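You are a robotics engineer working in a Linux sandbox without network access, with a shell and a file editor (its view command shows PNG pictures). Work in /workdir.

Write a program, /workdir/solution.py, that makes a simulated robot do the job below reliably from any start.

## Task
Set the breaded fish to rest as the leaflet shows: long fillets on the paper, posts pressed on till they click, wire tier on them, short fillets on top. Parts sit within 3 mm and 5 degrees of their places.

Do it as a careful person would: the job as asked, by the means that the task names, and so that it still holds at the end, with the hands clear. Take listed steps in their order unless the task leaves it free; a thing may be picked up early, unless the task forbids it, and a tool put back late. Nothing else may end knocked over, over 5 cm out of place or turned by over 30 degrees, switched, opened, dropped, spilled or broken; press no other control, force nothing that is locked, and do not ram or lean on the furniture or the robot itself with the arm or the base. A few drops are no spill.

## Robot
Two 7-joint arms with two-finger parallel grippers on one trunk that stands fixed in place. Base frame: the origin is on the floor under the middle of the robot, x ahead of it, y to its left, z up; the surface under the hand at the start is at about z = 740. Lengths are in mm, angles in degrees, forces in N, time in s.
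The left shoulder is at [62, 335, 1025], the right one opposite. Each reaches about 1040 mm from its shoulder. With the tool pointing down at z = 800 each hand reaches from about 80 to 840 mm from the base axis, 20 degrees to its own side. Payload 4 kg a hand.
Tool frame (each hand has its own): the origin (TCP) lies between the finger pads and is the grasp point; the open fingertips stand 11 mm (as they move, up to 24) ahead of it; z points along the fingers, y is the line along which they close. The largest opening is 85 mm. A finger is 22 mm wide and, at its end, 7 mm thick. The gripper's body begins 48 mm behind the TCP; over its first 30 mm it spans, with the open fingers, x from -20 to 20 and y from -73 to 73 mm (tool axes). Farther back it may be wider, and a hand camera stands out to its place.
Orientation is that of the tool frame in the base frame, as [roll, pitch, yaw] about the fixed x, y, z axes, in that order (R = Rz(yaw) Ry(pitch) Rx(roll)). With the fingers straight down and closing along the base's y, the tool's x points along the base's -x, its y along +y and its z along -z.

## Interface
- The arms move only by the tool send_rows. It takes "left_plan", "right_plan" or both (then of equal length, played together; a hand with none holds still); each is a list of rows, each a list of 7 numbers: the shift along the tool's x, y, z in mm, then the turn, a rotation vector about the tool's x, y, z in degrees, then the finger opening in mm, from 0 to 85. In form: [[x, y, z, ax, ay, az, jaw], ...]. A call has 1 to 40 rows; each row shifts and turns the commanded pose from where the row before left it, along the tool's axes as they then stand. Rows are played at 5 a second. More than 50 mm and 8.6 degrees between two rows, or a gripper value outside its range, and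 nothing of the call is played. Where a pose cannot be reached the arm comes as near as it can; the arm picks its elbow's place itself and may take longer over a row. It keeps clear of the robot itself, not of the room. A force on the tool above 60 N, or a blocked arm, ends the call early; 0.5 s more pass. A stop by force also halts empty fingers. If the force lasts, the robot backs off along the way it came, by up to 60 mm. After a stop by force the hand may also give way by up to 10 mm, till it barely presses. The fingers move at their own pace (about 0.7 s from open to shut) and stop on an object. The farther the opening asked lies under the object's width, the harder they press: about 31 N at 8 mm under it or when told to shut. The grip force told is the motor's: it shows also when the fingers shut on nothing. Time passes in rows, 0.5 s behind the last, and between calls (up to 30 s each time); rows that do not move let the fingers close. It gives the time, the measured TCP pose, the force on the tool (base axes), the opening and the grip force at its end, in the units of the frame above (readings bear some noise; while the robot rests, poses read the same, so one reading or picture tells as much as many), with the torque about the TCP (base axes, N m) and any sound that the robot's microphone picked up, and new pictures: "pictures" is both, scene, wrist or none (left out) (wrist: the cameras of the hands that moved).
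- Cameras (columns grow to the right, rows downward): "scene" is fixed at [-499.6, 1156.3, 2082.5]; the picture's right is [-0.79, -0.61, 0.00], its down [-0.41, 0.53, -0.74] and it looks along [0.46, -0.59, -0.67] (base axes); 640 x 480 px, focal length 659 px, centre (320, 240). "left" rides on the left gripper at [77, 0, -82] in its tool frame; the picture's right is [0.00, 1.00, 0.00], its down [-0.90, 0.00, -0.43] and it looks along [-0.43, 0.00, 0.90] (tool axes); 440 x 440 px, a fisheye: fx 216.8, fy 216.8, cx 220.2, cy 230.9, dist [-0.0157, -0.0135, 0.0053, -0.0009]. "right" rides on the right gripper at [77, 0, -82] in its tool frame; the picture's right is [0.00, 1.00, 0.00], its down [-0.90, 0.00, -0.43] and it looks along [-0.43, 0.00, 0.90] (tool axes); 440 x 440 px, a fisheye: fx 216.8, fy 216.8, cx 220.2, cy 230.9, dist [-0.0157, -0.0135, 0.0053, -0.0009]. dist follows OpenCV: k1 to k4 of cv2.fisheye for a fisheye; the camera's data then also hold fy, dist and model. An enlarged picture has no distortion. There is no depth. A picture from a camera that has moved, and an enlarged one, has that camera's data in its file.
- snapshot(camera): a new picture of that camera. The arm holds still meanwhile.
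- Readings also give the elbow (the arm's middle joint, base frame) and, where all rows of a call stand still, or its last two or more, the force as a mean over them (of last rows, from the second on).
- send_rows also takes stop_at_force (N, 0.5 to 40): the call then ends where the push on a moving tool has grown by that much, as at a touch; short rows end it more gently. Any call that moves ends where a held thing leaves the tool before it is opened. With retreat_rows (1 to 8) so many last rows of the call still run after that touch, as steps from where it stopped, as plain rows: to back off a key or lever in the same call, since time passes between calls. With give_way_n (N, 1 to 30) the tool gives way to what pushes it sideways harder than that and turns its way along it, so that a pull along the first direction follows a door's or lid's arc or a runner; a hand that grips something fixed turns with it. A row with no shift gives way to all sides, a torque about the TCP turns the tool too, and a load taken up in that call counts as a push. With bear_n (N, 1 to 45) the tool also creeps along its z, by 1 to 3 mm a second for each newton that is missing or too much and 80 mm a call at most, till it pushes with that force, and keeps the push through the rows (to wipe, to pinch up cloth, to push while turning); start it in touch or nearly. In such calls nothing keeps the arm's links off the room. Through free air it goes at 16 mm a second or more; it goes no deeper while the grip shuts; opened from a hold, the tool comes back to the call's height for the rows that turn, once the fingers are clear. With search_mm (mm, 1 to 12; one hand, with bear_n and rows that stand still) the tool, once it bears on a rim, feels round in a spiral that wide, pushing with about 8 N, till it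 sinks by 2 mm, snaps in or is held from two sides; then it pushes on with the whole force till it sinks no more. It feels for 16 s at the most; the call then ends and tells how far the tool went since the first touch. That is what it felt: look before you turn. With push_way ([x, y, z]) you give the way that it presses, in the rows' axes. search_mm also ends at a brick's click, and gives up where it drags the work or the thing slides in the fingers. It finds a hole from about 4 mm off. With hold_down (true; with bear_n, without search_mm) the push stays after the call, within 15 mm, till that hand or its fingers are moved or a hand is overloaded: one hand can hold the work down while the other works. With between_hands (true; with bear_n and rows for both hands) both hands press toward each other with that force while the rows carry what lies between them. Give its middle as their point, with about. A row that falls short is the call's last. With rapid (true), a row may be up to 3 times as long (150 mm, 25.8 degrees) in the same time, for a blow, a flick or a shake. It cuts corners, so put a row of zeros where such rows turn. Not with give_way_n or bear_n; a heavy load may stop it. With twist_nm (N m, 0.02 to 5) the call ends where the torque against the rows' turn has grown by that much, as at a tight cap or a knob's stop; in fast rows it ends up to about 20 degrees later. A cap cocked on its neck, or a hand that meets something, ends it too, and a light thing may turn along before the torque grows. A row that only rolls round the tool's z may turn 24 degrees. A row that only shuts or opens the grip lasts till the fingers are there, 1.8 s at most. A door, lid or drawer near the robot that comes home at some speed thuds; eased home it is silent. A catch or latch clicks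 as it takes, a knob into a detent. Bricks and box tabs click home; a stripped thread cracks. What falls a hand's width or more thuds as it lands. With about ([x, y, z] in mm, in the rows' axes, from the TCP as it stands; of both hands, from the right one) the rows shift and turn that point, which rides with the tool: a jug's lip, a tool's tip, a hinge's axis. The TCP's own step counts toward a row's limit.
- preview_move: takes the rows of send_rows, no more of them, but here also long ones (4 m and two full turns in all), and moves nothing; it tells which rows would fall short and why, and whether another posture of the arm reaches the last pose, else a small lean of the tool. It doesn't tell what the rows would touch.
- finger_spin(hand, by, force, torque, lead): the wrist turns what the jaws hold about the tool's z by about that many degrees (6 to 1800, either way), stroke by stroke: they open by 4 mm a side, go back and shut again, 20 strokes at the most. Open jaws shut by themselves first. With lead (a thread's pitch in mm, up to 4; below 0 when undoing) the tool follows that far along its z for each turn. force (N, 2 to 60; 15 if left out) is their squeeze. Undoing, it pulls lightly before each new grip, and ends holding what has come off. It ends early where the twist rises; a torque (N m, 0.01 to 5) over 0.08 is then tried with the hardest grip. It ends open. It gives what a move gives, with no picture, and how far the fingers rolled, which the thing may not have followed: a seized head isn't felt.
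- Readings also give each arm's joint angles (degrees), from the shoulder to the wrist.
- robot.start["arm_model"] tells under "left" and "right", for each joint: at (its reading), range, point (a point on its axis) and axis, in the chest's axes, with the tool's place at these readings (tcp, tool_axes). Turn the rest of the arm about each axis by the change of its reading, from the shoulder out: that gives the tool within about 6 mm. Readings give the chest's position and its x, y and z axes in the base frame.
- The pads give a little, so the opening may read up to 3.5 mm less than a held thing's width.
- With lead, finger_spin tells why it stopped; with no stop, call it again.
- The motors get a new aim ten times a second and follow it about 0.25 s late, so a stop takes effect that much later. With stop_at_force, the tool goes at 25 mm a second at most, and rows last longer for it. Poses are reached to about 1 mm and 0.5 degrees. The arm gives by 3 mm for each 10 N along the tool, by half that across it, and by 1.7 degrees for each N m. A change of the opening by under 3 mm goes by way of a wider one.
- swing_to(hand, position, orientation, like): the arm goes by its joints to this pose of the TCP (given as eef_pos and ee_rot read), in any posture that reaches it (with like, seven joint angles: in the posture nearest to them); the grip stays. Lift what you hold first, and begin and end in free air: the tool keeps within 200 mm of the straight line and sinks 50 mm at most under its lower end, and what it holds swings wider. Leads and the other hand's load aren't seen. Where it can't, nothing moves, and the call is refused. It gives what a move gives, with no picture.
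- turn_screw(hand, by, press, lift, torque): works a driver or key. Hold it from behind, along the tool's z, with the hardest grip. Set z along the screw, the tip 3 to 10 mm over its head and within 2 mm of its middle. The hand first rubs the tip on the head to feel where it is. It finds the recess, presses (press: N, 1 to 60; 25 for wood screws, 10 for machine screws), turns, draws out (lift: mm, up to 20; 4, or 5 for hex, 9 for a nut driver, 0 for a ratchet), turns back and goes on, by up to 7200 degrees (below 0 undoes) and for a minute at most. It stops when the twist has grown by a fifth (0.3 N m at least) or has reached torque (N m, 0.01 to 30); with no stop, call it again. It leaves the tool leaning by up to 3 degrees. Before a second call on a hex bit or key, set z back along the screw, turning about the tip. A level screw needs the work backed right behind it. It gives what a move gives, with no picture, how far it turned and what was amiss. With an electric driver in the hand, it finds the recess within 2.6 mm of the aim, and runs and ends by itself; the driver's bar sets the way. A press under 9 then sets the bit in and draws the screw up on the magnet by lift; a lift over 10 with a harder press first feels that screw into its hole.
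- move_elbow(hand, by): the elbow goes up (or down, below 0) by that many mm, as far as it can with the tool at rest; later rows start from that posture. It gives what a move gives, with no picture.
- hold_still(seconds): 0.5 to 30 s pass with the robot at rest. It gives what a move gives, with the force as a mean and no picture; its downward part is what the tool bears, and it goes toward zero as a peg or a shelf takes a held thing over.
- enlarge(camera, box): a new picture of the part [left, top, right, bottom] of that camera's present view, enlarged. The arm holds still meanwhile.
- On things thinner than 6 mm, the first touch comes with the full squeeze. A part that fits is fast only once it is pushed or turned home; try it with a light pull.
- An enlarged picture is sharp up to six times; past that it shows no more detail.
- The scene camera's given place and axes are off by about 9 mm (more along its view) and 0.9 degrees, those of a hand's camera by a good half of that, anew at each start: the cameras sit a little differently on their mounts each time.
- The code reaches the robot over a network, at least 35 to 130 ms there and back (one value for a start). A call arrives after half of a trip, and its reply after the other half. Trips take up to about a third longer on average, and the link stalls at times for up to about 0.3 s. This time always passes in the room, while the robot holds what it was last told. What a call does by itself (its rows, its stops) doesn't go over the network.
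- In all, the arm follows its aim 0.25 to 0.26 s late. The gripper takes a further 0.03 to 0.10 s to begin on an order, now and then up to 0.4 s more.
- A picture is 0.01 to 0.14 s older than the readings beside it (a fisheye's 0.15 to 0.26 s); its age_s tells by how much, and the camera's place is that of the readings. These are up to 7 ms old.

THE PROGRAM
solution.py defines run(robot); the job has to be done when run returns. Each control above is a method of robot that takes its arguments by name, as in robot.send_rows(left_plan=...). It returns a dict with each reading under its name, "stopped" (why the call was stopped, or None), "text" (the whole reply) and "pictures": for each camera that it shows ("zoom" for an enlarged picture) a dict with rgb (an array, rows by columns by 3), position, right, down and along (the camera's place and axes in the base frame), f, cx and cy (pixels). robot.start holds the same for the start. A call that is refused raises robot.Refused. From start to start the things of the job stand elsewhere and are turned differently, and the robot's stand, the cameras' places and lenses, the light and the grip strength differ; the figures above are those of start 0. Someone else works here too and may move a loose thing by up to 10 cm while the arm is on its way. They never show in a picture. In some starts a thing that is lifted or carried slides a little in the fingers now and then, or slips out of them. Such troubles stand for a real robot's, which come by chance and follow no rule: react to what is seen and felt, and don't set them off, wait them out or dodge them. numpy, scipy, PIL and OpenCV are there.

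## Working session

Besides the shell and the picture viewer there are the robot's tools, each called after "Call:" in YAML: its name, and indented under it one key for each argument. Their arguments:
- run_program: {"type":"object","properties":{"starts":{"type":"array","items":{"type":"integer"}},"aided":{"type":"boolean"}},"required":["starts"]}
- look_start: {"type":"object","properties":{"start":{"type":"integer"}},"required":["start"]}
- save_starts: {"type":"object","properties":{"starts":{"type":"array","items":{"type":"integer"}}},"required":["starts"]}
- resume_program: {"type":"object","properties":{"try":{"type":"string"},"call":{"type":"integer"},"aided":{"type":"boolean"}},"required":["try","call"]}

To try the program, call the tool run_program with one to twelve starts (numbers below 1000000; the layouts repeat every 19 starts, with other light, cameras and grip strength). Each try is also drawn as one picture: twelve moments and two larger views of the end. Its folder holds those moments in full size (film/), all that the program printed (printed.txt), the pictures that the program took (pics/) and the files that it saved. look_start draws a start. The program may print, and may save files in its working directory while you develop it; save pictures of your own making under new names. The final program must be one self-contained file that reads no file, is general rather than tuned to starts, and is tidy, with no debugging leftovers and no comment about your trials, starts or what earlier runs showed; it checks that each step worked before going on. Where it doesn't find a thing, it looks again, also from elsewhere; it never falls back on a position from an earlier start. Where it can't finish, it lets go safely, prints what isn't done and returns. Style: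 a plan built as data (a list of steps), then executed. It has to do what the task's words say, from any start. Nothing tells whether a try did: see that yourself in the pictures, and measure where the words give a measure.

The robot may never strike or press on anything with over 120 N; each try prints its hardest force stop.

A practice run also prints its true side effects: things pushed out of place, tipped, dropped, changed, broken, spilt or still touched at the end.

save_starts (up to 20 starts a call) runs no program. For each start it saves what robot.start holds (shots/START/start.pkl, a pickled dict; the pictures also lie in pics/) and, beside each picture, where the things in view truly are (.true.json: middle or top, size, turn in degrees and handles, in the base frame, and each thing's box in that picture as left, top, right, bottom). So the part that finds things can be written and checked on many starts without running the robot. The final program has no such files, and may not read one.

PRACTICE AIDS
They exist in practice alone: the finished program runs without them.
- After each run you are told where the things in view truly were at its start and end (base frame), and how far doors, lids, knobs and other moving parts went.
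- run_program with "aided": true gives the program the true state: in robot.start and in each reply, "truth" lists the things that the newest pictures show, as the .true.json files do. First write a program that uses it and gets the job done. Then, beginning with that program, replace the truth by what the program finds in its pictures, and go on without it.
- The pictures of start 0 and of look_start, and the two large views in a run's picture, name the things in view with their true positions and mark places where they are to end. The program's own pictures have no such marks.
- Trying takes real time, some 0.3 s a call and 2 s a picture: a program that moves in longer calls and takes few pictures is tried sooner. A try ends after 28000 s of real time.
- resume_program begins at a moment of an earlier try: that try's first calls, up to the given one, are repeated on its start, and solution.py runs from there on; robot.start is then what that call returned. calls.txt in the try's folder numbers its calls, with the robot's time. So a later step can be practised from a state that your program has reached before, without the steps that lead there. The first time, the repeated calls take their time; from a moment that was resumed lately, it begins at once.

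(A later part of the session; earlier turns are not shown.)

Call:
run_program:
  starts: [104,114,116,118,119,122,127,129]
  aided: true

```text
start 104: the program ran to its end; ended at 2819 s after 1058 calls; force stops 0; side effects: none; picture: runs/017_start104/film.png
truly, at the start (base frame, mm): lined resting pan middle [591.0, 115.0, 750.0], turned -89.0 degrees; upper wire tier middle [513.0, 558.0, 769.0], turned -177.0 degrees; long breaded fillet middle [626.0, -148.0, 762.0], turned -87.0 degrees; long breaded fillet middle [618.0, -216.0, 762.0], turned 88.0 degrees; long breaded fillet middle [489.0, -449.0, 750.0], turned 86.0 degrees; long breaded fillet middle [618.0, -318.0, 762.0], turned -109.0 degrees; short breaded fillet middle [410.0, -45.0, 750.0], turned -159.0 degrees; short breaded fillet middle [433.0, -171.0, 762.0], turned -137.0 degrees; short breaded fillet middle [479.0, -284.0, 762.0], turned -92.0 degrees; short breaded fillet middle [471.0, -352.0, 762.0], turned 93.0 degrees; rack post middle [360.0, 303.0, 776.0], turned 154.0 degrees; rack post middle [742.0, 355.0, 776.0], turned -171.0 degrees; rack post middle [424.0, 159.0, 776.0], turned 110.0 degrees; rack post middle [482.0, 316.0, 784.0], turned 145.0 degrees; black dredging tray middle [560.0, -250.0, 756.0], turned -90.0 degrees; white drying board middle [555.0, 440.0, 750.0], turned -90.0 degrees
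truly, at the end (base frame, mm): lined resting pan middle [591.0, 115.0, 750.0], turned -89.0 degrees; upper wire tier middle [513.0, 558.0, 769.0], turned -177.0 degrees; long breaded fillet middle [613.0, -106.0, 768.0], turned 69.0 degrees; long breaded fillet middle [618.0, -216.0, 762.0], turned 88.0 degrees; long breaded fillet middle [489.0, -449.0, 750.0], turned 86.0 degrees; long breaded fillet middle [589.0, 204.0, 757.0], turned -89.0 degrees; short breaded fillet middle [410.0, -45.0, 750.0], turned -159.0 degrees; short breaded fillet middle [433.0, -171.0, 762.0], turned -137.0 degrees; short breaded fillet middle [479.0, -284.0, 762.0], turned -92.0 degrees; short breaded fillet middle [471.0, -352.0, 762.0], turned 93.0 degrees; rack post middle [360.0, 303.0, 776.0], turned 154.0 degrees; rack post middle [742.0, 355.0, 776.0], turned -171.0 degrees; rack post middle [424.0, 159.0, 776.0], turned 110.0 degrees; rack post middle [482.0, 316.0, 784.0], turned 145.0 degrees; white drying board middle [555.0, 440.0, 750.0], turned -90.0 degrees; black dredging tray middle [560.0, -250.0, 756.0], turned -90.0 degrees
DROP long fillet [ 623. -134.  844.] call 161
lay long fillet 2 on the paper: dropped on purpose
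lay long fillet 2 on the paper: not found: long fillet
lay long fillet 2 on the paper: a long fillet is not where it was
lay long fillet 2 on the paper: a long fillet is not where it was
lay long fillet 2 on the paper: not found: long fillet
lay long fillet 2 on the paper: not found: long fillet
lay long fillet 2 on the paper: a long fillet is not where it was
lay long fillet 2 on the paper: a long fillet is not where it was
lay long fillet 2 on the paper: a long fillet is not where it was
lay long fillet 2 on the paper: not found: long fillet
lay long fillet 2 on the paper: not found: long fillet
lay long fillet 2 on the paper: not found: long fillet
Not done: lay long fillet 2 on the paper, and the 15 steps after it.
calls 1059 pics 401 t 2819.5 cpu 1253

start 114: the program ran to its end; ended at 3332 s after 1293 calls; force stops 0; side effects: none; picture: runs/017_start114/film.png
truly, at the start (base frame, mm): lined resting pan middle [465.0, 55.0, 750.0], turned -90.0 degrees; upper wire tier middle [440.0, 467.0, 769.0], turned 79.0 degrees; long breaded fillet middle [526.0, -198.0, 762.0], turned -87.0 degrees; long breaded fillet middle [518.0, -266.0, 762.0], turned 88.0 degrees; long breaded fillet middle [549.0, -483.0, 750.0], turned 77.0 degrees; long breaded fillet middle [506.0, -366.0, 762.0], turned 91.0 degrees; short breaded fillet middle [298.0, -116.0, 750.0], turned -64.0 degrees; short breaded fillet middle [371.0, -266.0, 762.0], turned 88.0 degrees; short breaded fillet middle [379.0, -334.0, 762.0], turned -92.0 degrees; short breaded fillet middle [355.0, -422.0, 762.0], turned 103.0 degrees; rack post middle [264.0, 334.0, 776.0], turned -131.0 degrees; rack post middle [282.0, -51.0, 776.0], turned 117.0 degrees; rack post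 middle [333.0, 161.0, 776.0], turned -170.0 degrees; rack post middle [611.0, 199.0, 776.0], turned -102.0 degrees; black dredging tray middle [460.0, -300.0, 756.0], turned -90.0 degrees; resting stand leaflet middle [805.0, 139.0, 873.0], turned -80.0 degrees
truly, at the end (base frame, mm): lined resting pan middle [465.0, 55.0, 750.0], turned -90.0 degrees; upper wire tier middle [440.0, 467.0, 769.0], turned 79.0 degrees; long breaded fillet middle [465.0, 145.0, 757.0], turned -90.0 degrees; long breaded fillet middle [466.0, 86.0, 757.0], turned -90.0 degrees; long breaded fillet middle [466.0, -35.0, 757.0], turned -90.0 degrees; long breaded fillet middle [466.0, 24.0, 757.0], turned -90.0 degrees; short breaded fillet middle [298.0, -116.0, 750.0], turned -64.0 degrees; short breaded fillet middle [371.0, -266.0, 762.0], turned 88.0 degrees; short breaded fillet middle [379.0, -334.0, 762.0], turned -92.0 degrees; short breaded fillet middle [355.0, -422.0, 762.0], turned 103.0 degrees; rack post middle [548.0, -85.0, 783.0], turned 137.0 degrees; rack post middle [382.0, 195.0, 783.0], turned 118.0 degrees; rack post middle [372.0, 51.0, 756.0], turned 0.0 degrees; rack post middle [548.0, 195.0, 783.0], turned -104.0 degrees; black dredging tray middle [460.0, -300.0, 756.0], turned -90.0 degrees; white drying board middle [466.0, 384.0, 750.0], turned -87.0 degrees
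DROP long fillet [464. 145. 842.] call 115
lay long fillet 1 on the paper: dropped on purpose
DROP post [450.  83. 842.] call 288
press post 2 on till it clicks: dropped on purpose
press post 4 on till it clicks: the hands cannot get at a post
press post 4 on till it clicks: the hands cannot get at a post
press post 4 on till it clicks: the hands cannot get at a post
press post 4 on till it clicks: not found: post
press post 4 on till it clicks: not found: post
press post 4 on till it clicks: not found: post
press post 4 on till it clicks: the hands cannot get at a post
press post 4 on till it clicks: not found: post
press post 4 on till it clicks: the hands cannot get at a post
press post 4 on till it clicks: not found: post
press post 4 on till it clicks: the hands cannot get at a post
press post 4 on till it clicks: the hands cannot get at a post
Not done: press post 4 on till it clicks, and the 8 steps after it.
calls 1294 pics 453 t 3331.5 cpu 1550

start 116: the program ran to its end; ended at 2682 s after 1012 calls; force stops 0; side effects: none; picture: runs/017_start116/film.png
truly, at the start (base frame, mm): lined resting pan middle [515.0, 55.0, 750.0], turned -90.0 degrees; upper wire tier middle [486.0, 516.0, 769.0], turned 49.0 degrees; long breaded fillet middle [576.0, -198.0, 762.0], turned -87.0 degrees; long breaded fillet middle [568.0, -266.0, 762.0], turned 88.0 degrees; long breaded fillet middle [455.0, -487.0, 750.0], turned 75.0 degrees; long breaded fillet middle [642.0, -376.0, 762.0], turned 16.0 degrees; short breaded fillet middle [429.0, -198.0, 762.0], turned -87.0 degrees; short breaded fillet middle [656.0, -82.0, 750.0], turned -177.0 degrees; short breaded fillet middle [429.0, -334.0, 762.0], turned -92.0 degrees; short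 breaded fillet middle [421.0, -402.0, 762.0], turned 93.0 degrees; rack post middle [695.0, 238.0, 776.0], turned -159.0 degrees; rack post middle [684.0, 121.0, 776.0], turned 80.0 degrees; rack post middle [384.0, 84.0, 776.0], turned -14.0 degrees; rack post middle [327.0, 214.0, 776.0], turned -168.0 degrees; black dredging tray middle [510.0, -300.0, 756.0], turned -90.0 degrees; white drying board middle [505.0, 390.0, 750.0], turned -90.0 degrees
truly, at the end (base frame, mm): lined resting pan middle [515.0, 55.0, 750.0], turned -90.0 degrees; upper wire tier middle [486.0, 516.0, 769.0], turned 49.0 degrees; long breaded fillet middle [576.0, -198.0, 762.0], turned -87.0 degrees; long breaded fillet middle [564.0, -211.0, 781.0], turned 119.0 degrees; long breaded fillet middle [455.0, -487.0, 750.0], turned 75.0 degrees; long breaded fillet middle [642.0, -376.0, 762.0], turned 16.0 degrees; short breaded fillet middle [429.0, -198.0, 762.0], turned -87.0 degrees; short breaded fillet middle [656.0, -82.0, 750.0], turned -177.0 degrees; short breaded fillet middle [429.0, -334.0, 762.0], turned -92.0 degrees; short breaded fillet middle [421.0, -402.0, 762.0], turned 93.0 degrees; rack post middle [695.0, 238.0, 776.0], turned -159.0 degrees; rack post middle [684.0, 121.0, 776.0], turned 80.0 degrees; rack post middle [384.0, 84.0, 776.0], turned -14.0 degrees; rack post middle [327.0, 214.0, 776.0], turned -168.0 degrees; black dredging tray middle [510.0, -300.0, 756.0], turned -90.0 degrees; white drying board middle [505.0, 390.0, 750.0], turned -90.0 degrees
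DROP long fillet [ 561. -210.  840.] call 149
lay long fillet 1 on the paper: dropped on purpose
lay long fillet 1 on the paper: not found: long fillet
lay long fillet 1 on the paper: not found: long fillet
lay long fillet 1 on the paper: not found: long fillet
lay long fillet 1 on the paper: not found: long fillet
lay long fillet 1 on the paper: not found: long fillet
lay long fillet 1 on the paper: not found: long fillet
lay long fillet 1 on the paper: not found: long fillet
lay long fillet 1 on the paper: not found: long fillet
lay long fillet 1 on the paper: not found: long fillet
lay long fillet 1 on the paper: not found: long fillet
lay long fillet 1 on the paper: not found: long fillet
Not done: lay long fillet 1 on the paper, and the 16 steps after it.
calls 1013 pics 381 t 2681.8 cpu 822

start 118: the program ran to its end; ended at 3189 s after 1249 calls; force stops 0; side effects: none; picture: runs/017_start118/film.png
truly, at the start (base frame, mm): lined resting pan middle [610.0, 115.0, 750.0], turned -89.0 degrees; upper wire tier middle [571.0, 537.0, 769.0], turned -81.0 degrees; long breaded fillet middle [635.0, -138.0, 762.0], turned -87.0 degrees; long breaded fillet middle [668.0, -216.0, 762.0], turned 88.0 degrees; long breaded fillet middle [676.0, -284.0, 762.0], turned -92.0 degrees; long breaded fillet middle [668.0, -352.0, 762.0], turned 93.0 degrees; short breaded fillet middle [422.0, 56.0, 750.0], turned -12.0 degrees; short breaded fillet middle [521.0, -216.0, 762.0], turned 88.0 degrees; short breaded fillet middle [529.0, -284.0, 762.0], turned -92.0 degrees; short breaded fillet middle [421.0, -70.0, 750.0], turned 5.0 degrees; rack post middle [735.0, 331.0, 784.0], turned -63.0 degrees; rack post middle [693.0, 318.0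, 784.0], turned 169.0 degrees; rack post middle [748.0, 277.0, 776.0], turned 42.0 degrees; rack post middle [798.0, 330.0, 776.0], turned -68.0 degrees; black dredging tray middle [610.0, -250.0, 756.0], turned -90.0 degrees; white drying board middle [601.0, 457.0, 750.0], turned -91.0 degrees
truly, at the end (base frame, mm): lined resting pan middle [610.0, 115.0, 750.0], turned -89.0 degrees; upper wire tier middle [571.0, 537.0, 769.0], turned -81.0 degrees; long breaded fillet middle [611.0, 85.0, 757.0], turned -89.0 degrees; long breaded fillet middle [610.0, 148.0, 757.0], turned -91.0 degrees; long breaded fillet middle [609.0, 206.0, 757.0], turned -88.0 degrees; long breaded fillet middle [612.0, 25.0, 757.0], turned -89.0 degrees; short breaded fillet middle [422.0, 56.0, 750.0], turned -12.0 degrees; short breaded fillet middle [521.0, -216.0, 762.0], turned 88.0 degrees; short breaded fillet middle [529.0, -284.0, 762.0], turned -92.0 degrees; short breaded fillet middle [421.0, -70.0, 750.0], turned 5.0 degrees; rack post middle [735.0, 331.0, 784.0], turned -63.0 degrees; rack post middle [673.0, 262.0, 782.0], turned 179.0 degrees; rack post middle [748.0, 277.0, 776.0], turned 42.0 degrees; rack post middle [798.0, 330.0, 776.0], turned -68.0 degrees; white drying board middle [601.0, 457.0, 750.0], turned -91.0 degrees; black dredging tray middle [610.0, -250.0, 756.0], turned -90.0 degrees
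lay long fillet 2 on the paper: the fingers did not close on a long fillet
DROP long fillet [612.  86. 843.] call 198
lay long fillet 3 on the paper: dropped on purpose
DROP post [673. 263. 842.] call 361
press post 1 on till it clicks: dropped on purpose
press post 1 on till it clicks: not found: post
press post 1 on till it clicks: not found: post
press post 1 on till it clicks: not found: post
press post 1 on till it clicks: not found: post
press post 1 on till it clicks: not found: post
press post 1 on till it clicks: not found: post
press post 1 on till it clicks: not found: post
press post 1 on till it clicks: not found: post
press post 1 on till it clicks: not found: post
press post 1 on till it clicks: not found: post
press post 1 on till it clicks: not found: post
Not done: press post 1 on till it clicks, and the 11 steps after it.
calls 1250 pics 442 t 3189.1 cpu 1834

start 119: the program ran to its end; ended at 1558 s after 698 calls; force stops 0; side effects: none; picture: runs/017_start119/film.png
truly, at the start (base frame, mm): lined resting pan middle [428.0, 109.0, 750.0], turned -86.0 degrees; upper wire tier middle [444.0, 482.0, 769.0], turned -1.0 degrees; long breaded fillet middle [526.0, -148.0, 762.0], turned -87.0 degrees; long breaded fillet middle [518.0, -216.0, 762.0], turned 88.0 degrees; long breaded fillet middle [526.0, -284.0, 762.0], turned -92.0 degrees; long breaded fillet middle [518.0, -352.0, 762.0], turned 93.0 degrees; short breaded fillet middle [379.0, -148.0, 762.0], turned -87.0 degrees; short breaded fillet middle [355.0, -375.0, 762.0], turned -72.0 degrees; short breaded fillet middle [379.0, -284.0, 762.0], turned -92.0 degrees; short breaded fillet middle [508.0, -445.0, 750.0], turned -144.0 degrees; rack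 post middle [275.0, 102.0, 776.0], turned 50.0 degrees; rack post middle [655.0, 426.0, 776.0], turned -26.0 degrees; rack post middle [647.0, 357.0, 776.0], turned 93.0 degrees; rack post middle [502.0, 358.0, 784.0], turned -49.0 degrees; black dredging tray middle [460.0, -250.0, 756.0], turned -90.0 degrees; resting stand leaflet middle [806.0, -7.0, 873.0], turned -77.0 degrees
truly, at the end (base frame, mm): lined resting pan middle [428.0, 110.0, 750.0], turned -86.0 degrees; upper wire tier middle [429.0, 109.0, 824.0], turned -86.0 degrees; long breaded fillet middle [427.0, 140.0, 757.0], turned -85.0 degrees; long breaded fillet middle [435.0, 20.0, 757.0], turned -85.0 degrees; long breaded fillet middle [431.0, 80.0, 757.0], turned -85.0 degrees; long breaded fillet middle [421.0, 199.0, 757.0], turned -86.0 degrees; short breaded fillet middle [422.0, 199.0, 819.0], turned -85.0 degrees; short breaded fillet middle [436.0, 20.0, 819.0], turned -85.0 degrees; short breaded fillet middle [427.0, 138.0, 819.0], turned -85.0 degrees; short breaded fillet middle [430.0, 79.0, 819.0], turned -86.0 degrees; rack post middle [335.0, 243.0, 783.0], turned 55.0 degrees; rack post middle [356.0, -36.0, 783.0], turned -82.0 degrees; rack post middle [522.0, -24.0, 783.0], turned 56.0 degrees; rack post middle [500.0, 256.0, 783.0], turned -60.0 degrees; white drying board middle [443.0, 447.0, 750.0], turned -91.0 degrees; black dredging tray middle [460.0, -250.0, 756.0], turned -90.0 degrees
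lay long fillet 2 on the paper: the right arm was stopped: stopped in row 7 (right hand): the held thing left the tool; the commanded pose is now the measured one
DROP long fillet [472.   7. 841.] call 183
lay long fillet 2 on the paper: dropped on purpose
DROP post [516. 178. 842.] call 357
press post 3 on till it clicks: dropped on purpose
lay short fillet 1 on the tier: the right arm was stopped: stopped in row 7 (right hand): the held thing left the tool; the commanded pose is now the measured one
DROP short fillet [ 378. -148.  786.] call 543
lay short fillet 1 on the tier: dropped on purpose
The fish is set to rest.
calls 699 pics 157 t 1558.3 cpu 250

start 122: the program ran to its end; ended at 3668 s after 1415 calls; force stops 0; side effects: none; picture: runs/017_start122/film.png
truly, at the start (base frame, mm): lined resting pan middle [642.0, 151.0, 750.0], turned -88.0 degrees; upper wire tier middle [562.0, 615.0, 769.0], turned -178.0 degrees; long breaded fillet middle [676.0, -98.0, 762.0], turned -87.0 degrees; long breaded fillet middle [648.0, -175.0, 762.0], turned 87.0 degrees; long breaded fillet middle [641.0, -290.0, 762.0], turned -86.0 degrees; long breaded fillet middle [682.0, -396.0, 750.0], turned 116.0 degrees; short breaded fillet middle [419.0, -60.0, 750.0], turned 3.0 degrees; short breaded fillet middle [437.0, 127.0, 750.0], turned -171.0 degrees; short breaded fillet middle [512.0, -181.0, 762.0], turned -118.0 degrees; short breaded fillet middle [531.0, -396.0, 750.0], turned -145.0 degrees; rack post middle [426.0, 279.0, 776.0], turned 159.0 degrees; rack post middle [459.0, 217.0, 776.0], turned -101.0 degrees; rack post middle [725.0, 387.0, 784.0], turned -62.0 degrees; rack post middle [435.0, 322.0, 776.0], turned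 -170.0 degrees; black dredging tray middle [610.0, -200.0, 756.0], turned -90.0 degrees; white drying board middle [605.0, 490.0, 750.0], turned -90.0 degrees
truly, at the end (base frame, mm): lined resting pan middle [642.0, 151.0, 750.0], turned -88.0 degrees; upper wire tier middle [562.0, 615.0, 769.0], turned -178.0 degrees; long breaded fillet middle [639.0, 241.0, 757.0], turned -88.0 degrees; long breaded fillet middle [644.0, 120.0, 757.0], turned -88.0 degrees; long breaded fillet middle [642.0, 182.0, 757.0], turned -88.0 degrees; long breaded fillet middle [646.0, 60.0, 757.0], turned -88.0 degrees; short breaded fillet middle [419.0, -60.0, 750.0], turned 3.0 degrees; short breaded fillet middle [437.0, 127.0, 750.0], turned -171.0 degrees; short breaded fillet middle [512.0, -181.0, 762.0], turned -118.0 degrees; short breaded fillet middle [531.0, -396.0, 750.0], turned -145.0 degrees; rack post middle [730.0, 14.0, 783.0], turned 114.0 degrees; rack post middle [555.0, 288.0, 783.0], turned -84.0 degrees; rack post middle [721.0, 294.0, 783.0], turned -74.0 degrees; rack post middle [586.0, 89.0, 756.0], turned 93.0 degrees; white drying board middle [605.0, 490.0, 750.0], turned -90.0 degrees; black dredging tray middle [610.0, -200.0, 756.0], turned -90.0 degrees
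DROP long fillet [ 641. -289.  785.] call 164
lay long fillet 2 on the paper: dropped on purpose
lay long fillet 3 on the paper: the right arm was stopped: stopped in row 1 (right hand): the held thing left the tool; the commanded pose is now the measured one
DROP post [627. 121. 841.] call 487
press post 4 on till it clicks: dropped on purpose
press post 4 on till it clicks: the hands cannot get at a post
press post 4 on till it clicks: the hands cannot get at a post
press post 4 on till it clicks: the hands cannot get at a post
press post 4 on till it clicks: the hands cannot get at a post
press post 4 on till it clicks: the hands cannot get at a post
press post 4 on till it clicks: the hands cannot get at a post
press post 4 on till it clicks: the hands cannot get at a post
press post 4 on till it clicks: the hands cannot get at a post
press post 4 on till it clicks: the hands cannot get at a post
press post 4 on till it clicks: the hands cannot get at a post
press post 4 on till it clicks: the hands cannot get at a post
Not done: press post 4 on till it clicks, and the 8 steps after it.
calls 1416 pics 488 t 3667.6 cpu 2034

start 127: the program ran to its end; ended at 3066 s after 1170 calls; force stops 0; side effects: none; picture: runs/017_start127/film.png
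truly, at the start (base frame, mm): lined resting pan middle [459.0, 139.0, 750.0], turned -180.0 degrees; upper wire tier middle [577.0, 554.0, 769.0], turned 146.0 degrees; long breaded fillet middle [576.0, -148.0, 762.0], turned -87.0 degrees; long breaded fillet middle [615.0, -36.0, 750.0], turned -100.0 degrees; long breaded fillet middle [576.0, -284.0, 762.0], turned -92.0 degrees; long breaded fillet middle [568.0, -352.0, 762.0], turned 93.0 degrees; short breaded fillet middle [429.0, -148.0, 762.0], turned -87.0 degrees; short breaded fillet middle [421.0, -216.0, 762.0], turned 88.0 degrees; short breaded fillet middle [429.0, -284.0, 762.0], turned -92.0 degrees; short breaded fillet middle [410.0, -359.0, 762.0], turned -125.0 degrees; rack post middle [535.0, 287.0, 776.0], turned -126.0 degrees; rack post middle [663.0, 225.0, 776.0], turned -175.0 degrees; rack post middle [377.0, 358.0, 784.0], turned 1.0 degrees; rack post middle [655.0, 286.0, 776.0], turned -53.0 degrees; black dredging tray middle [510.0, -250.0, 756.0], turned -90.0 degrees; white drying board middle [526.0, 459.0, 750.0], turned -89.0 degrees
truly, at the end (base frame, mm): lined resting pan middle [459.0, 139.0, 750.0], turned -180.0 degrees; upper wire tier middle [577.0, 554.0, 769.0], turned 146.0 degrees; long breaded fillet middle [576.0, -148.0, 762.0], turned -87.0 degrees; long breaded fillet middle [462.0, 142.0, 761.0], turned -10.0 degrees; long breaded fillet middle [494.0, 140.0, 757.0], turned 179.0 degrees; long breaded fillet middle [548.0, 140.0, 757.0], turned -180.0 degrees; short breaded fillet middle [429.0, -148.0, 762.0], turned -87.0 degrees; short breaded fillet middle [421.0, -216.0, 762.0], turned 88.0 degrees; short breaded fillet middle [429.0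, -284.0, 762.0], turned -92.0 degrees; short breaded fillet middle [410.0, -359.0, 762.0], turned -125.0 degrees; rack post middle [535.0, 287.0, 776.0], turned -126.0 degrees; rack post middle [663.0, 225.0, 776.0], turned -175.0 degrees; rack post middle [377.0, 358.0, 784.0], turned 1.0 degrees; rack post middle [655.0, 286.0, 776.0], turned -53.0 degrees; white drying board middle [526.0, 459.0, 750.0], turned -89.0 degrees; black dredging tray middle [510.0, -250.0, 756.0], turned -90.0 degrees
lay long fillet 1 on the paper: the right arm was stopped: stopped in row 9 (right hand): the held thing left the tool; the commanded pose is now the measured one
DROP long fillet [429. 139. 841.] call 285
lay long fillet 3 on the paper: dropped on purpose
lay long fillet 3 on the paper: not found: long fillet
lay long fillet 3 on the paper: not found: long fillet
lay long fillet 3 on the paper: not found: long fillet
lay long fillet 3 on the paper: not found: long fillet
lay long fillet 3 on the paper: not found: long fillet
lay long fillet 3 on the paper: not found: long fillet
lay long fillet 3 on the paper: not found: long fillet
lay long fillet 3 on the paper: not found: long fillet
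lay long fillet 3 on the paper: not found: long fillet
lay long fillet 3 on the paper: not found: long fillet
lay long fillet 3 on the paper: not found: long fillet
Not done: lay long fillet 3 on the paper, and the 14 steps after it.
calls 1171 pics 436 t 3065.7 cpu 1538

start 129: the program ran to its end; ended at 3215 s after 1244 calls; force stops 0; side effects: none; picture: runs/017_start129/film.png
truly, at the start (base frame, mm): lined resting pan middle [594.0, 155.0, 750.0], turned -88.0 degrees; upper wire tier middle [621.0, 577.0, 769.0], turned 153.0 degrees; long breaded fillet middle [626.0, -98.0, 762.0], turned -87.0 degrees; long breaded fillet middle [641.0, -166.0, 762.0], turned -83.0 degrees; long breaded fillet middle [592.0, -399.0, 750.0], turned 91.0 degrees; long breaded fillet middle [638.0, -299.0, 762.0], turned -94.0 degrees; short breaded fillet middle [422.0, -104.0, 762.0], turned 5.0 degrees; short breaded fillet middle [392.0, 44.0, 750.0], turned 62.0 degrees; short breaded fillet middle [473.0, -216.0, 762.0], turned -61.0 degrees; short breaded fillet middle [449.0, -392.0, 750.0], turned 127.0 degrees; rack post middle [368.0, 417.0, 776.0], turned 121.0 degrees; rack post middle [739.0, 319.0, 776.0], turned 171.0 degrees; rack post middle [407.0, 273.0, 776.0], turned 94.0 degrees; rack post middle [380.0, 346.0, 776.0], turned -42.0 degrees; black dredging tray middle [560.0, -200.0, 756.0], turned -90.0 degrees
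truly, at the end (base frame, mm): lined resting pan middle [594.0, 155.0, 750.0], turned -88.0 degrees; upper wire tier middle [621.0, 577.0, 769.0], turned 153.0 degrees; long breaded fillet middle [591.0, 244.0, 757.0], turned -87.0 degrees; long breaded fillet middle [595.0, 126.0, 757.0], turned -87.0 degrees; long breaded fillet middle [598.0, 66.0, 757.0], turned -88.0 degrees; long breaded fillet middle [593.0, 185.0, 757.0], turned -87.0 degrees; short breaded fillet middle [422.0, -104.0, 762.0], turned 5.0 degrees; short breaded fillet middle [392.0, 44.0, 750.0], turned 62.0 degrees; short breaded fillet middle [473.0, -216.0, 762.0], turned -61.0 degrees; short breaded fillet middle [449.0, -392.0, 750.0], turned 127.0 degrees; rack post middle [683.0, 18.0, 783.0], turned 78.0 degrees; rack post middle [671.0, 298.0, 783.0], turned 174.0 degrees; rack post middle [501.0, 153.0, 756.0], turned -178.0 degrees; rack post middle [505.0, 291.0, 783.0], turned -54.0 degrees; white drying board middle [567.0, 504.0, 750.0], turned -93.0 degrees; black dredging tray middle [560.0, -200.0, 756.0], turned -90.0 degrees
DROP long fillet [ 592. -399.  833.] call 176
lay long fillet 4 on the paper: dropped on purpose
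DROP post [577. 183. 842.] call 273
press post 2 on till it clicks: dropped on purpose
press post 4 on till it clicks: the hands cannot get at a post
press post 4 on till it clicks: not found: post
press post 4 on till it clicks: not found: post
press post 4 on till it clicks: the hands cannot get at a post
press post 4 on till it clicks: not found: post
press post 4 on till it clicks: the hands cannot get at a post
press post 4 on till it clicks: the hands cannot get at a post
press post 4 on till it clicks: the hands cannot get at a post
press post 4 on till it clicks: the hands cannot get at a post
press post 4 on till it clicks: the hands cannot get at a post
press post 4 on till it clicks: not found: post
press post 4 on till it clicks: the hands cannot get at a post
Not done: press post 4 on till it clicks, and the 8 steps after it.
calls 1245 pics 432 t 3214.7 cpu 1450
```

```bash
cd /workdir; ls; ls dev; cat dev/mk.sh; wc -l dev/[a-h]_*.py
```

```text
dev
my
pics
runs
shots
solution.py
start0
a_core.py
an.py
b_arm.py
c_view.py
cam.py
d_fit.py
devtail.py
e_shapes.py
ed.py
f_scene.py
g_plan.py
h_job.py
inject.py
leaf.py
mk.sh
mkcal.py
mont.py
mounts.pkl
off.py
p1.py
p2.py
p3.py
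p4.py
p5.py
probe_base.py
rec.py
show.py
stock.py
t_a.py
t_ad.py
t_b.py
t_cal.py
t_cal2.py
t_cal3.py
t_det.py
t_det2.py
t_det3.py
t_det4.py
t_det5.py
t_det6.py
t_e.py
t_e2.py
t_e3.py
t_edge.py
t_end.py
t_h.py
t_ik.py
t_j.py
t_l2.py
t_l3.py
t_lf.py
t_ly.py
t_m2.py
t_m3.py
t_m4.py
t_m5.py
t_m6.py
t_m7.py
t_model.py
t_mos.py
t_mv.py
t_n.py
t_p2.py
t_pic.py
t_plan.py
t_post.py
t_prof.py
t_q.py
t_q2.py
t_q3.py
t_q4.py
t_q5.py
t_rel.py
t_s1.py
t_s10.py
t_s2.py
t_s3.py
t_s4.py
t_s5.py
t_s6.py
t_s7.py
t_s8.py
t_s9.py
t_scan.py
t_sl.py
t_sw.py
t_w.py
truth.py
#!/bin/bash
cd /workdir/dev; cat a_core.py b_arm.py c_view.py d_fit.py e_shapes.py f_scene.py g_plan.py h_job.py > ../solution.py
[ "$1" = final ] || cat devtail.py >> ../solution.py
[ "$1" = inject ] && cat inject.py >> ../solution.py
python3 -c "import ast;ast.parse(open('/workdir/solution.py').read())"; wc -l ../solution.py
  139 dev/a_core.py
  230 dev/b_arm.py
   57 dev/c_view.py
  185 dev/d_fit.py
  102 dev/e_shapes.py
  248 dev/f_scene.py
  154 dev/g_plan.py
  502 dev/h_job.py
 1617 total
```

```bash
cd /workdir/dev; cat a_core.py b_arm.py c_view.py
```

```text
"""Set breaded fish to rest on a two-tier stand, as the leaflet shows.

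Lengths are in mm, angles in degrees, forces in N. A pose is a 4x4 matrix in the
base frame. Every thing has its own frame with the origin in the middle of its foot.
"""
import itertools
from contextlib import suppress
from dataclasses import dataclass, replace
from functools import cache, cached_property

import cv2
import numpy as np
from scipy.fft import fft2, ifft2, next_fast_len
from scipy.ndimage import gaussian_filter1d
from scipy.optimize import least_squares
from scipy.spatial import cKDTree
from scipy.spatial.transform import Rotation


class Trouble(Exception):
    """An attempt did not work; the step may be tried again."""


# ---------------------------------------------------------------- geometry

UP = np.array([0.0, 0.0, 1.0])


def shift(x=0.0, y=0.0, z=0.0):
    pose = np.eye(4)
    pose[:3, 3] = x, y, z
    return pose


def turn(x=0.0, y=0.0, z=0.0):
    pose = np.eye(4)
    pose[:3, :3] = Rotation.from_rotvec([x, y, z], degrees=True).as_matrix()
    return pose


def flat(x, y, z, yaw):
    return shift(x, y, z) @ turn(z=yaw)


def pointing(yaw=0.0, lean=0.0):
    """Fingers down; a positive lean tips the wrist over the way that raises the camera."""
    return turn(z=yaw) @ turn(y=180.0 + lean)


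def inverse(pose):
    return np.linalg.inv(pose)


def apply(pose, points):
    return np.asarray(points, float) @ pose[:3, :3].T + pose[:3, 3]


def raised(pose, height):
    return shift(z=height) @ pose


def unit(vector):
    return vector / (np.linalg.norm(vector, axis=-1, keepdims=True) + 1e-12)


def wrap(angle):
    return (angle + 180.0) % 360.0 - 180.0


def rotvec(pose):
    return Rotation.from_matrix(pose[:3, :3]).as_rotvec(degrees=True)


def yaw_of(pose):
    """The turn about the vertical, read from the y axis."""
    return np.degrees(np.arctan2(-pose[0, 1], pose[1, 1]))


def tilt_of(pose):
    return np.degrees(np.arccos(np.clip(pose[2, 2], -1.0, 1.0)))


def apart(a, b):
    """The level distance between two poses."""
    return float(np.linalg.norm(a[:2, 3] - b[:2, 3]))


def mismatch(a, b):
    """The distance and the angle between two poses."""
    return np.linalg.norm(a[:3, 3] - b[:3, 3]), np.linalg.norm(rotvec(inverse(a) @ b))


def towards(pose, a, b, share):
    """The pose shifted and turned by a share of what leads from pose a to pose b."""
    moved = turn(*(share * rotvec(b @ inverse(a)))) @ pose
    moved[:3, 3] = pose[:3, 3] + share * (b - a)[:3, 3]
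    return moved


def lattice(xs, ys, z=0.0):
    x, y = np.meshgrid(xs, ys)
    return np.stack([x, y, np.full(x.shape, float(z))], -1)


def fingertip(jaw):
    """How far the fingertips stand ahead of the TCP at this opening."""
    return 11.0 + 0.94 * (np.sqrt(57.15 ** 2 - (jaw / 2.0 - 4.9) ** 2) - 43.0)


def hand_boxes(jaw):
    """The hand as boxes (low corner, high corner) in the tool frame, folded at y = 0."""
    tip, pad = fingertip(jaw), jaw / 2.0
    return np.array([
        [[-11, pad, tip - 43], [11, pad + 7, tip]],
        [[-9, pad, tip - 43], [9, pad + 14, tip - 6]],
        [[-19, pad - 3, -60], [19, min(pad + 42, 73), tip - 43]],
        [[-20, -9, -110], [20, 73, -48]],
        [[-55, -9, -320], [45, 47, -62]],
        [[40, -9, -180], [90, 47, -138]],
        [[62, -9, -120], [106, 17, -74]]], float)


def skin(box, pitch):
    """Points all over the faces of a box."""
    sides = [np.linspace(a, b, int((b - a) / pitch) + 2) for a, b in box.T]
    points = np.stack(np.meshgrid(*sides), -1).reshape(-1, 3)
    return points[((points == box[0]) | (points == box[1])).any(1)]


@cache
def hand_cloud(jaw):
    """Points all over the hand, with the room between its fingers and a margin round its body."""
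    boxes, margins, pitches = hand_boxes(jaw), (0, 0, 2, 6, 6, 8, 8), (3, 3, 5, 7, 12, 12, 8)
    boxes[0, 0, 1] = 0.0
    half = np.concatenate([skin(box + [[-margin], [margin]], pitch)
                           for box, margin, pitch in zip(boxes, margins, pitches)])
    return np.concatenate([half, half * [1, -1, 1]])


# ---------------------------------------------------------------- the arms

OPEN = 85.0
PARKS = {"left": (310.0, 590.0, 940.0), "right": (385.0, -470.0, 940.0)}  # clear of the pan, the upper arm not upright


class Arm:
    """One arm with its hand and camera."""

    def __init__(self, robot, side, readings):
        self.robot, self.side, self.readings = robot, side, readings
        self.outward = 1.0 if side == "left" else -1.0
        self.park = shift(*PARKS[side]) @ pointing(180.0)
        self.aim = self.pose
        self.jaw = min(self.width, OPEN)
        model = robot.start["arm_model"][side]
        joints = np.array(model["point"]) @ readings["chest axes"] + readings["chest position"]
        self.chain = list(zip(joints, np.array(model["axis"]) @ readings["chest axes"], model["at"]))
        self.shoulder = joints[1]
        self.upper = np.linalg.norm(joints[3] - joints[1])
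        self.fore = np.linalg.norm(joints[5] - joints[3])
        self.hand = np.linalg.norm(np.subtract(model["tcp"], model["point"][5]))
        self.roll_sign = np.sign(np.dot(model["axis"][6], self.pose[:3, 2]))
        hinge = np.array(model["axis"][5]) * np.sign(model["at"][5])
        self.roll_zero = model["at"][6] - self._roll(hinge, self.pose)
        picture = robot.start["pictures"][side]
        axes = np.stack([picture["right"], picture["down"], picture["along"]], 1)
        camera = shift(*picture["position"]) @ turn(*Rotation.from_matrix(axes).as_rotvec(degrees=True))
        self.eye = inverse(self.pose) @ camera  # the camera's pose in the tool frame

    @property
    def pose(self):
        pose = shift(*self.readings[self.side + "_eef_pos"])
        angles = self.readings[self.side + "_ee_rot"]
        pose[:3, :3] = Rotation.from_euler("xyz", angles, degrees=True).as_matrix()
        return pose

    @property
    def width(self):
        return float(self.readings[self.side + "_grip_width"])

    @property
    def weight(self):
        return -self.readings[self.side + "_ft_force"][2]

    @property
    def joints(self):
        return self.readings[self.side + "_joint angles"]

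    def _roll(self, hinge, pose):
        return self.roll_sign * np.degrees(np.arctan2(hinge @ pose[:3, 0], hinge @ pose[:3, 1]))

    def links(self, pose):
        """With the elbow up: where the shoulder, the elbow, the wrist and the TCP are."""
        wrist = pose[:3, 3] - self.hand * pose[:3, 2]
        ahead, length = unit(wrist - self.shoulder), np.linalg.norm(wrist - self.shoulder)
        cos = np.clip((self.upper ** 2 + length ** 2 - self.fore ** 2) / (2 * self.upper * length), -1, 1)
        elbow = self.shoulder + self.upper * (ahead * cos + unit(UP - ahead * ahead[2]) * np.sqrt(1 - cos ** 2))
        return np.array([self.shoulder, elbow, wrist, pose[:3, 3]])

    def swings(self, poses):
        """How far the elbow will be from its upper place before each row, as the joints move no more than they must."""
        angles, swings = np.array(self.joints), []
        for last, pose in zip([self.aim] + poses, poses):
            frame, points, axes = np.eye(4), [], []
            for (point, axis, zero), angle in zip(self.chain, angles):
                points.append(apply(frame, point))
                axes.append(frame[:3, :3] @ axis)
                frame = frame @ shift(*point) @ turn(*((angle - zero) * axis)) @ shift(*-point)
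            rates = np.hstack([np.radians(np.cross(axes, last[:3, 3] - points)), axes])
            angles += np.append((pose - last)[:3, 3], rotvec(pose @ inverse(last))) @ np.linalg.pinv(rates, 1e-3)
            swings.append(np.linalg.norm(points[3] - self.links(last)[1]))
        return np.array(swings)

    def gap(self, pose, other, other_pose):
        """How near the middle lines of the two arms come."""
        lines = [np.linspace(links[:-1], links[1:], 8).reshape(-1, 3)
                 for links in (self.links(pose), other.links(other_pose))]
        return np.linalg.norm(lines[0][:, None] - lines[1], axis=2).min()

    def posture(self, pose):
        """With the elbow up: the room left in the joints (0 at the edge of use), and joint 7."""
        shoulder, elbow, wrist, _ = self.links(pose)
        span, forearm = wrist - shoulder, unit(wrist - elbow)
        length, across = np.linalg.norm(span), unit(np.cross(UP, span))
        hinge = unit(np.cross(forearm, pose[:3, 2]))
        bend = np.degrees(np.arccos(np.clip(forearm @ pose[:3, 2], -1, 1)))
        roll = wrap(self.roll_zero + self._roll(hinge, pose))
        room = min((self.upper + self.fore - 14 - length) / 2, (length - 265) / 2,
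                   (np.hypot(*span[:2]) - 150) / 2, 112 - bend, bend - 10,
                   60 * (hinge @ across + 0.3), 162 - abs(roll))
        return room, roll

    def room(self, *poses):
        return min(self.posture(pose)[0] for pose in poses)

    def sweep(self, start, goal, roll):
        """The turn about the vertical from start, with joint 7 at roll, that keeps joint 7 in range."""
        short = wrap(yaw_of(goal) - yaw_of(start))
        by_joint = -self.roll_sign * (self.posture(goal)[1] - roll)
        return short + 360.0 * round((by_joint - short) / 360.0)

    @staticmethod
    def between(start, goal, sweep, share, load=None):
        """A pose on the way. A load (its pose in the tool frame) goes straight and keeps its tilt."""
        if load is None:
            ends = [rotvec(p @ inverse(pointing(yaw_of(p)))) for p in (start, goal)]
            pose = turn(*(ends[0] + share * (ends[1] - ends[0]))) @ pointing(yaw_of(start) + share * sweep)
            point = np.zeros(3)
        else:
            rest = rotvec(inverse(start) @ turn(z=-sweep) @ goal)
            pose = turn(z=share * sweep) @ start @ turn(*(share * rest))
            point = load[:3, 3]
        pose[:3, 3] = (1 - share) * apply(start, point) + share * apply(goal, point) - pose[:3, :3] @ point
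        return pose

    def way(self, start, goal, load):
        """Poses along the way from start to goal, to check it by."""
        sweep = self.sweep(start, goal, self.posture(start)[1])
        count = 3 + int(max(abs(sweep) / 15.0, apart(start, goal) / 40.0))
        return [self.between(start, goal, sweep, share, load) for share in np.linspace(0, 1, count)]

    def leg(self, start, goal, sweep, pace, load=None):
        """The poses of the rows from start to goal, easing in and out."""
        reach = 0.0 if load is None else np.linalg.norm(load[:2, 3]) * np.radians(abs(sweep))
        angle = abs(sweep) + np.linalg.norm(rotvec(inverse(start) @ turn(z=-sweep) @ goal))
        lean = np.degrees(np.arccos(np.clip(-min(start[2, 2], goal[2, 2], key=abs), -1, 1)))
        need = max((mismatch(start, goal)[0] + reach) / pace, angle * (1 + lean / 90) / min(7.5, pace / 4))
        count = int(np.ceil(need)) + (2 if need > 1 else 0) or 1
        steps = np.minimum(np.minimum(np.arange(1, count + 1), np.arange(count, 0, -1)), 2)
        return [self.between(start, goal, sweep, s, load) for s in np.cumsum(steps) / steps.sum()]

    def call(self, control, **arguments):
        reply = getattr(self.robot, control)(**arguments)
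        self.readings.update({key: value for key, value in reply.items() if key != "pictures"})
        return reply

    def play(self, poses, **options):
        """Send the poses as rows. Returns the last reply."""
        for first in range(0, len(poses), 40):
            rows = []
            for pose in poses[first:first + 40]:
                step = inverse(self.aim) @ pose
                rows.append([*map(float, step[:3, 3]), *map(float, rotvec(step)), float(self.jaw)])
                self.aim = pose
            reply = self.call("send_rows", **{self.side + "_plan": rows}, **options)
            if reply["stopped"] or "bear_n" in options:
                self.aim = self.pose
                break
        return reply

    def glide(self, poses):
        """Play the poses, pausing to raise the elbow wherever it begins to swing wide."""
        while poses:
            swings = self.swings(poses)
            count = int(np.argmax(swings > max(70.0, swings[0] + 15.0))) or len(poses)
            reason, poses = self.play(poses[:count])["stopped"], poses[count:]
            if reason:
                raise Trouble(f"the {self.side} arm was stopped: {reason}")
            if poses:
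                self.call("move_elbow", hand=self.side, by=300.0)

    def move(self, *goals, pace=45.0, load=None):
        """Go through free air by way of these poses and come to rest."""
        roll = self.joints[6]
        poses, start = [], self.aim
        for goal in goals:
            poses += self.leg(start, goal, self.sweep(start, goal, roll), pace, load)
            start, roll = goal, self.posture(goal)[1]
        for _ in range(3):
            self.glide(poses + [start] * 2)
            distance, angle = mismatch(self.pose, start)
            if distance < 4.0 and angle < 2.0:
                self.aim = towards(self.aim, self.aim, self.pose, 0.5)
                return
            self.aim = self.pose
            poses = self.leg(self.aim, start, wrap(yaw_of(start) - yaw_of(self.aim)), 20.0, load)
        raise Trouble(f"the {self.side} arm fell short of its goal")

    def straighten(self):
        """In free air, bring the elbow up and the shoulder to the middle of its range."""
        pose = self.pose
        if abs(self.joints[2]) > 30.0:
            self.call("move_elbow", hand=self.side, by=300.0)
        if abs(self.joints[2]) > 60.0:
            _, elbow, wrist, _ = self.links(pose) - self.shoulder
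            like = [-np.degrees(np.arctan2(wrist[1], wrist[0])), np.degrees(np.arccos(unit(elbow)[2])), 0.0,
                    self.joints[3], 0.0, 70.0, self.posture(pose)[1]]
            with suppress(self.robot.Refused):
                self.call("swing_to", hand=self.side, like=[float(angle) for angle in like],
                          position=self.readings[self.side + "_eef_pos"],
                          orientation=self.readings[self.side + "_ee_rot"])
        if mismatch(self.pose, pose)[0] > 0.0:
            self.aim = self.pose

    def ease(self, goal, heights):
        """Come down through heights over a pose, each time taking out the error that the arm rests with."""
        for height in heights:
            step = towards(self.aim, self.pose, goal, 0.5)
            step[:3, 3] = self.aim[:3, 3] + (raised(goal, height) - self.pose)[:3, 3] * [0.65, 0.65, 1.0]
            count = int(mismatch(self.aim, step)[0] / 8.0) + 1
            poses = [towards(self.aim, self.aim, step, (i + 1) / count) for i in range(count)]
            if self.play(poses + [step] * 2)["stopped"]:
                raise Trouble(f"the {self.side} hand was stopped on its way down")

    def lower(self, depth, force):
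        """Go slowly straight down, or up where the depth is negative, till the push has grown by the force."""
        count = int(abs(depth) / 4.0) + 1
        return self.play([raised(self.aim, -depth * (i + 1) / count) for i in range(count)], stop_at_force=force)

    def bear(self, force, shifts, **options):
        """Press straight down while the tool goes through these shifts."""
        down = [float(v) for v in -self.aim[2, :3]]
        poses = [shift(*step) @ self.aim for step in shifts]
        return self.play(poses, bear_n=force, push_way=down, **options)

    def grip(self, jaw):
        self.jaw = float(np.clip(jaw, 0.0, OPEN))
        self.play([self.aim])

    def snapshot(self):
        return View(self.call("snapshot", camera=self.side)["pictures"][self.side], self)

    def looking(self, point, yaw, lean, distance):
        """The pose at which the camera looks straight at a point; yaw counts from the shoulder's bearing."""
        pose = pointing(np.degrees(np.arctan2(*(point - self.shoulder)[1::-1])) + yaw, lean)
        camera = pose @ self.eye
        return shift(*(point - distance * camera[:3, 2] - camera[:3, 3])) @ pose


# ---------------------------------------------------------------- pictures

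class View:
    """A fisheye picture of a hand's camera, with where the hand stood."""

    def __init__(self, picture, arm):
        self.arm, self.tool, self.boxes = arm, arm.pose, hand_boxes(min(arm.width, OPEN))[:4]
        self.focal = np.array([picture["f"], picture["fy"]], float)
        self.centre = np.array([picture["cx"], picture["cy"]], float)
        self.dist = picture["dist"]
        self.rgb = np.asarray(picture["rgb"])
        self.size = self.rgb.shape[1::-1]
        self.image = np.log(self.rgb.astype(np.float32) + 12.0)

    @property
    def camera(self):
        return self.tool @ self.arm.eye

    def project(self, points):
        local = apply(inverse(self.camera), points)
        radius = np.hypot(local[..., 0], local[..., 1]) + 1e-9
        angle = np.arctan2(radius, local[..., 2])
        scale = angle * np.polyval([*self.dist[::-1], 1.0], angle ** 2) / radius
        return self.centre + self.focal * local[..., :2] * scale[..., None]

    def sees(self, points, margin=2.0, screens=()):
        """Which points lie in the picture and are hidden neither by the hand nor by the screening things."""
        pixels, eye = self.project(points), self.camera[:3, 3]
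        seen = ((pixels > 2) & (pixels < np.array(self.size) - 3)).all(-1)
        seen &= unit(points - eye) @ self.camera[:3, 2] > 0.53
        solids = [(self.tool, self.boxes), (self.tool @ np.diag([1, -1, 1, 1]), self.boxes)]
        solids += [(thing.pose, thing.kind.boxes) for thing in screens]
        for pose, boxes in solids:
            origin = apply(inverse(pose), eye)
            rays = apply(inverse(pose), points) - origin + 1e-9
            for low, high in boxes:
                a, b = (low - margin - origin) / rays, (high + margin - origin) / rays
                enter, leave = np.minimum(a, b).max(-1), np.maximum(a, b).min(-1)
                seen &= ~((enter < leave) & (enter > 0) & (enter < 1))
        return seen

    def colours(self, pixels):
        """The logarithms of red, green and blue at an array of pixels with two leading axes."""
        u, v = pixels[..., 0].astype(np.float32), pixels[..., 1].astype(np.float32)
        return cv2.remap(self.image, u, v, cv2.INTER_LINEAR, borderMode=cv2.BORDER_REPLICATE)

    def overhead(self, xs, ys, height, screens):
        """The colours on a level grid, and weights that tell how well each cell is seen."""
        def spread(values):
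            return cv2.resize(values.astype(np.float32), None, fx=4, fy=4)[4:len(ys) + 4, 4:len(xs) + 4]

        coarse = lattice(*(v[0] + (v[1] - v[0]) * (np.arange(-4, len(v) + 8, 4) + 1.5) for v in (xs, ys)), height)
        rays = self.camera[:3, 3] - coarse
        weight = self.sees(coarse, 6.0, screens) * unit(rays)[..., 2] ** 8 * 250.0 / np.linalg.norm(rays, axis=-1)
        return self.colours(spread(self.project(coarse))), spread(weight)
```

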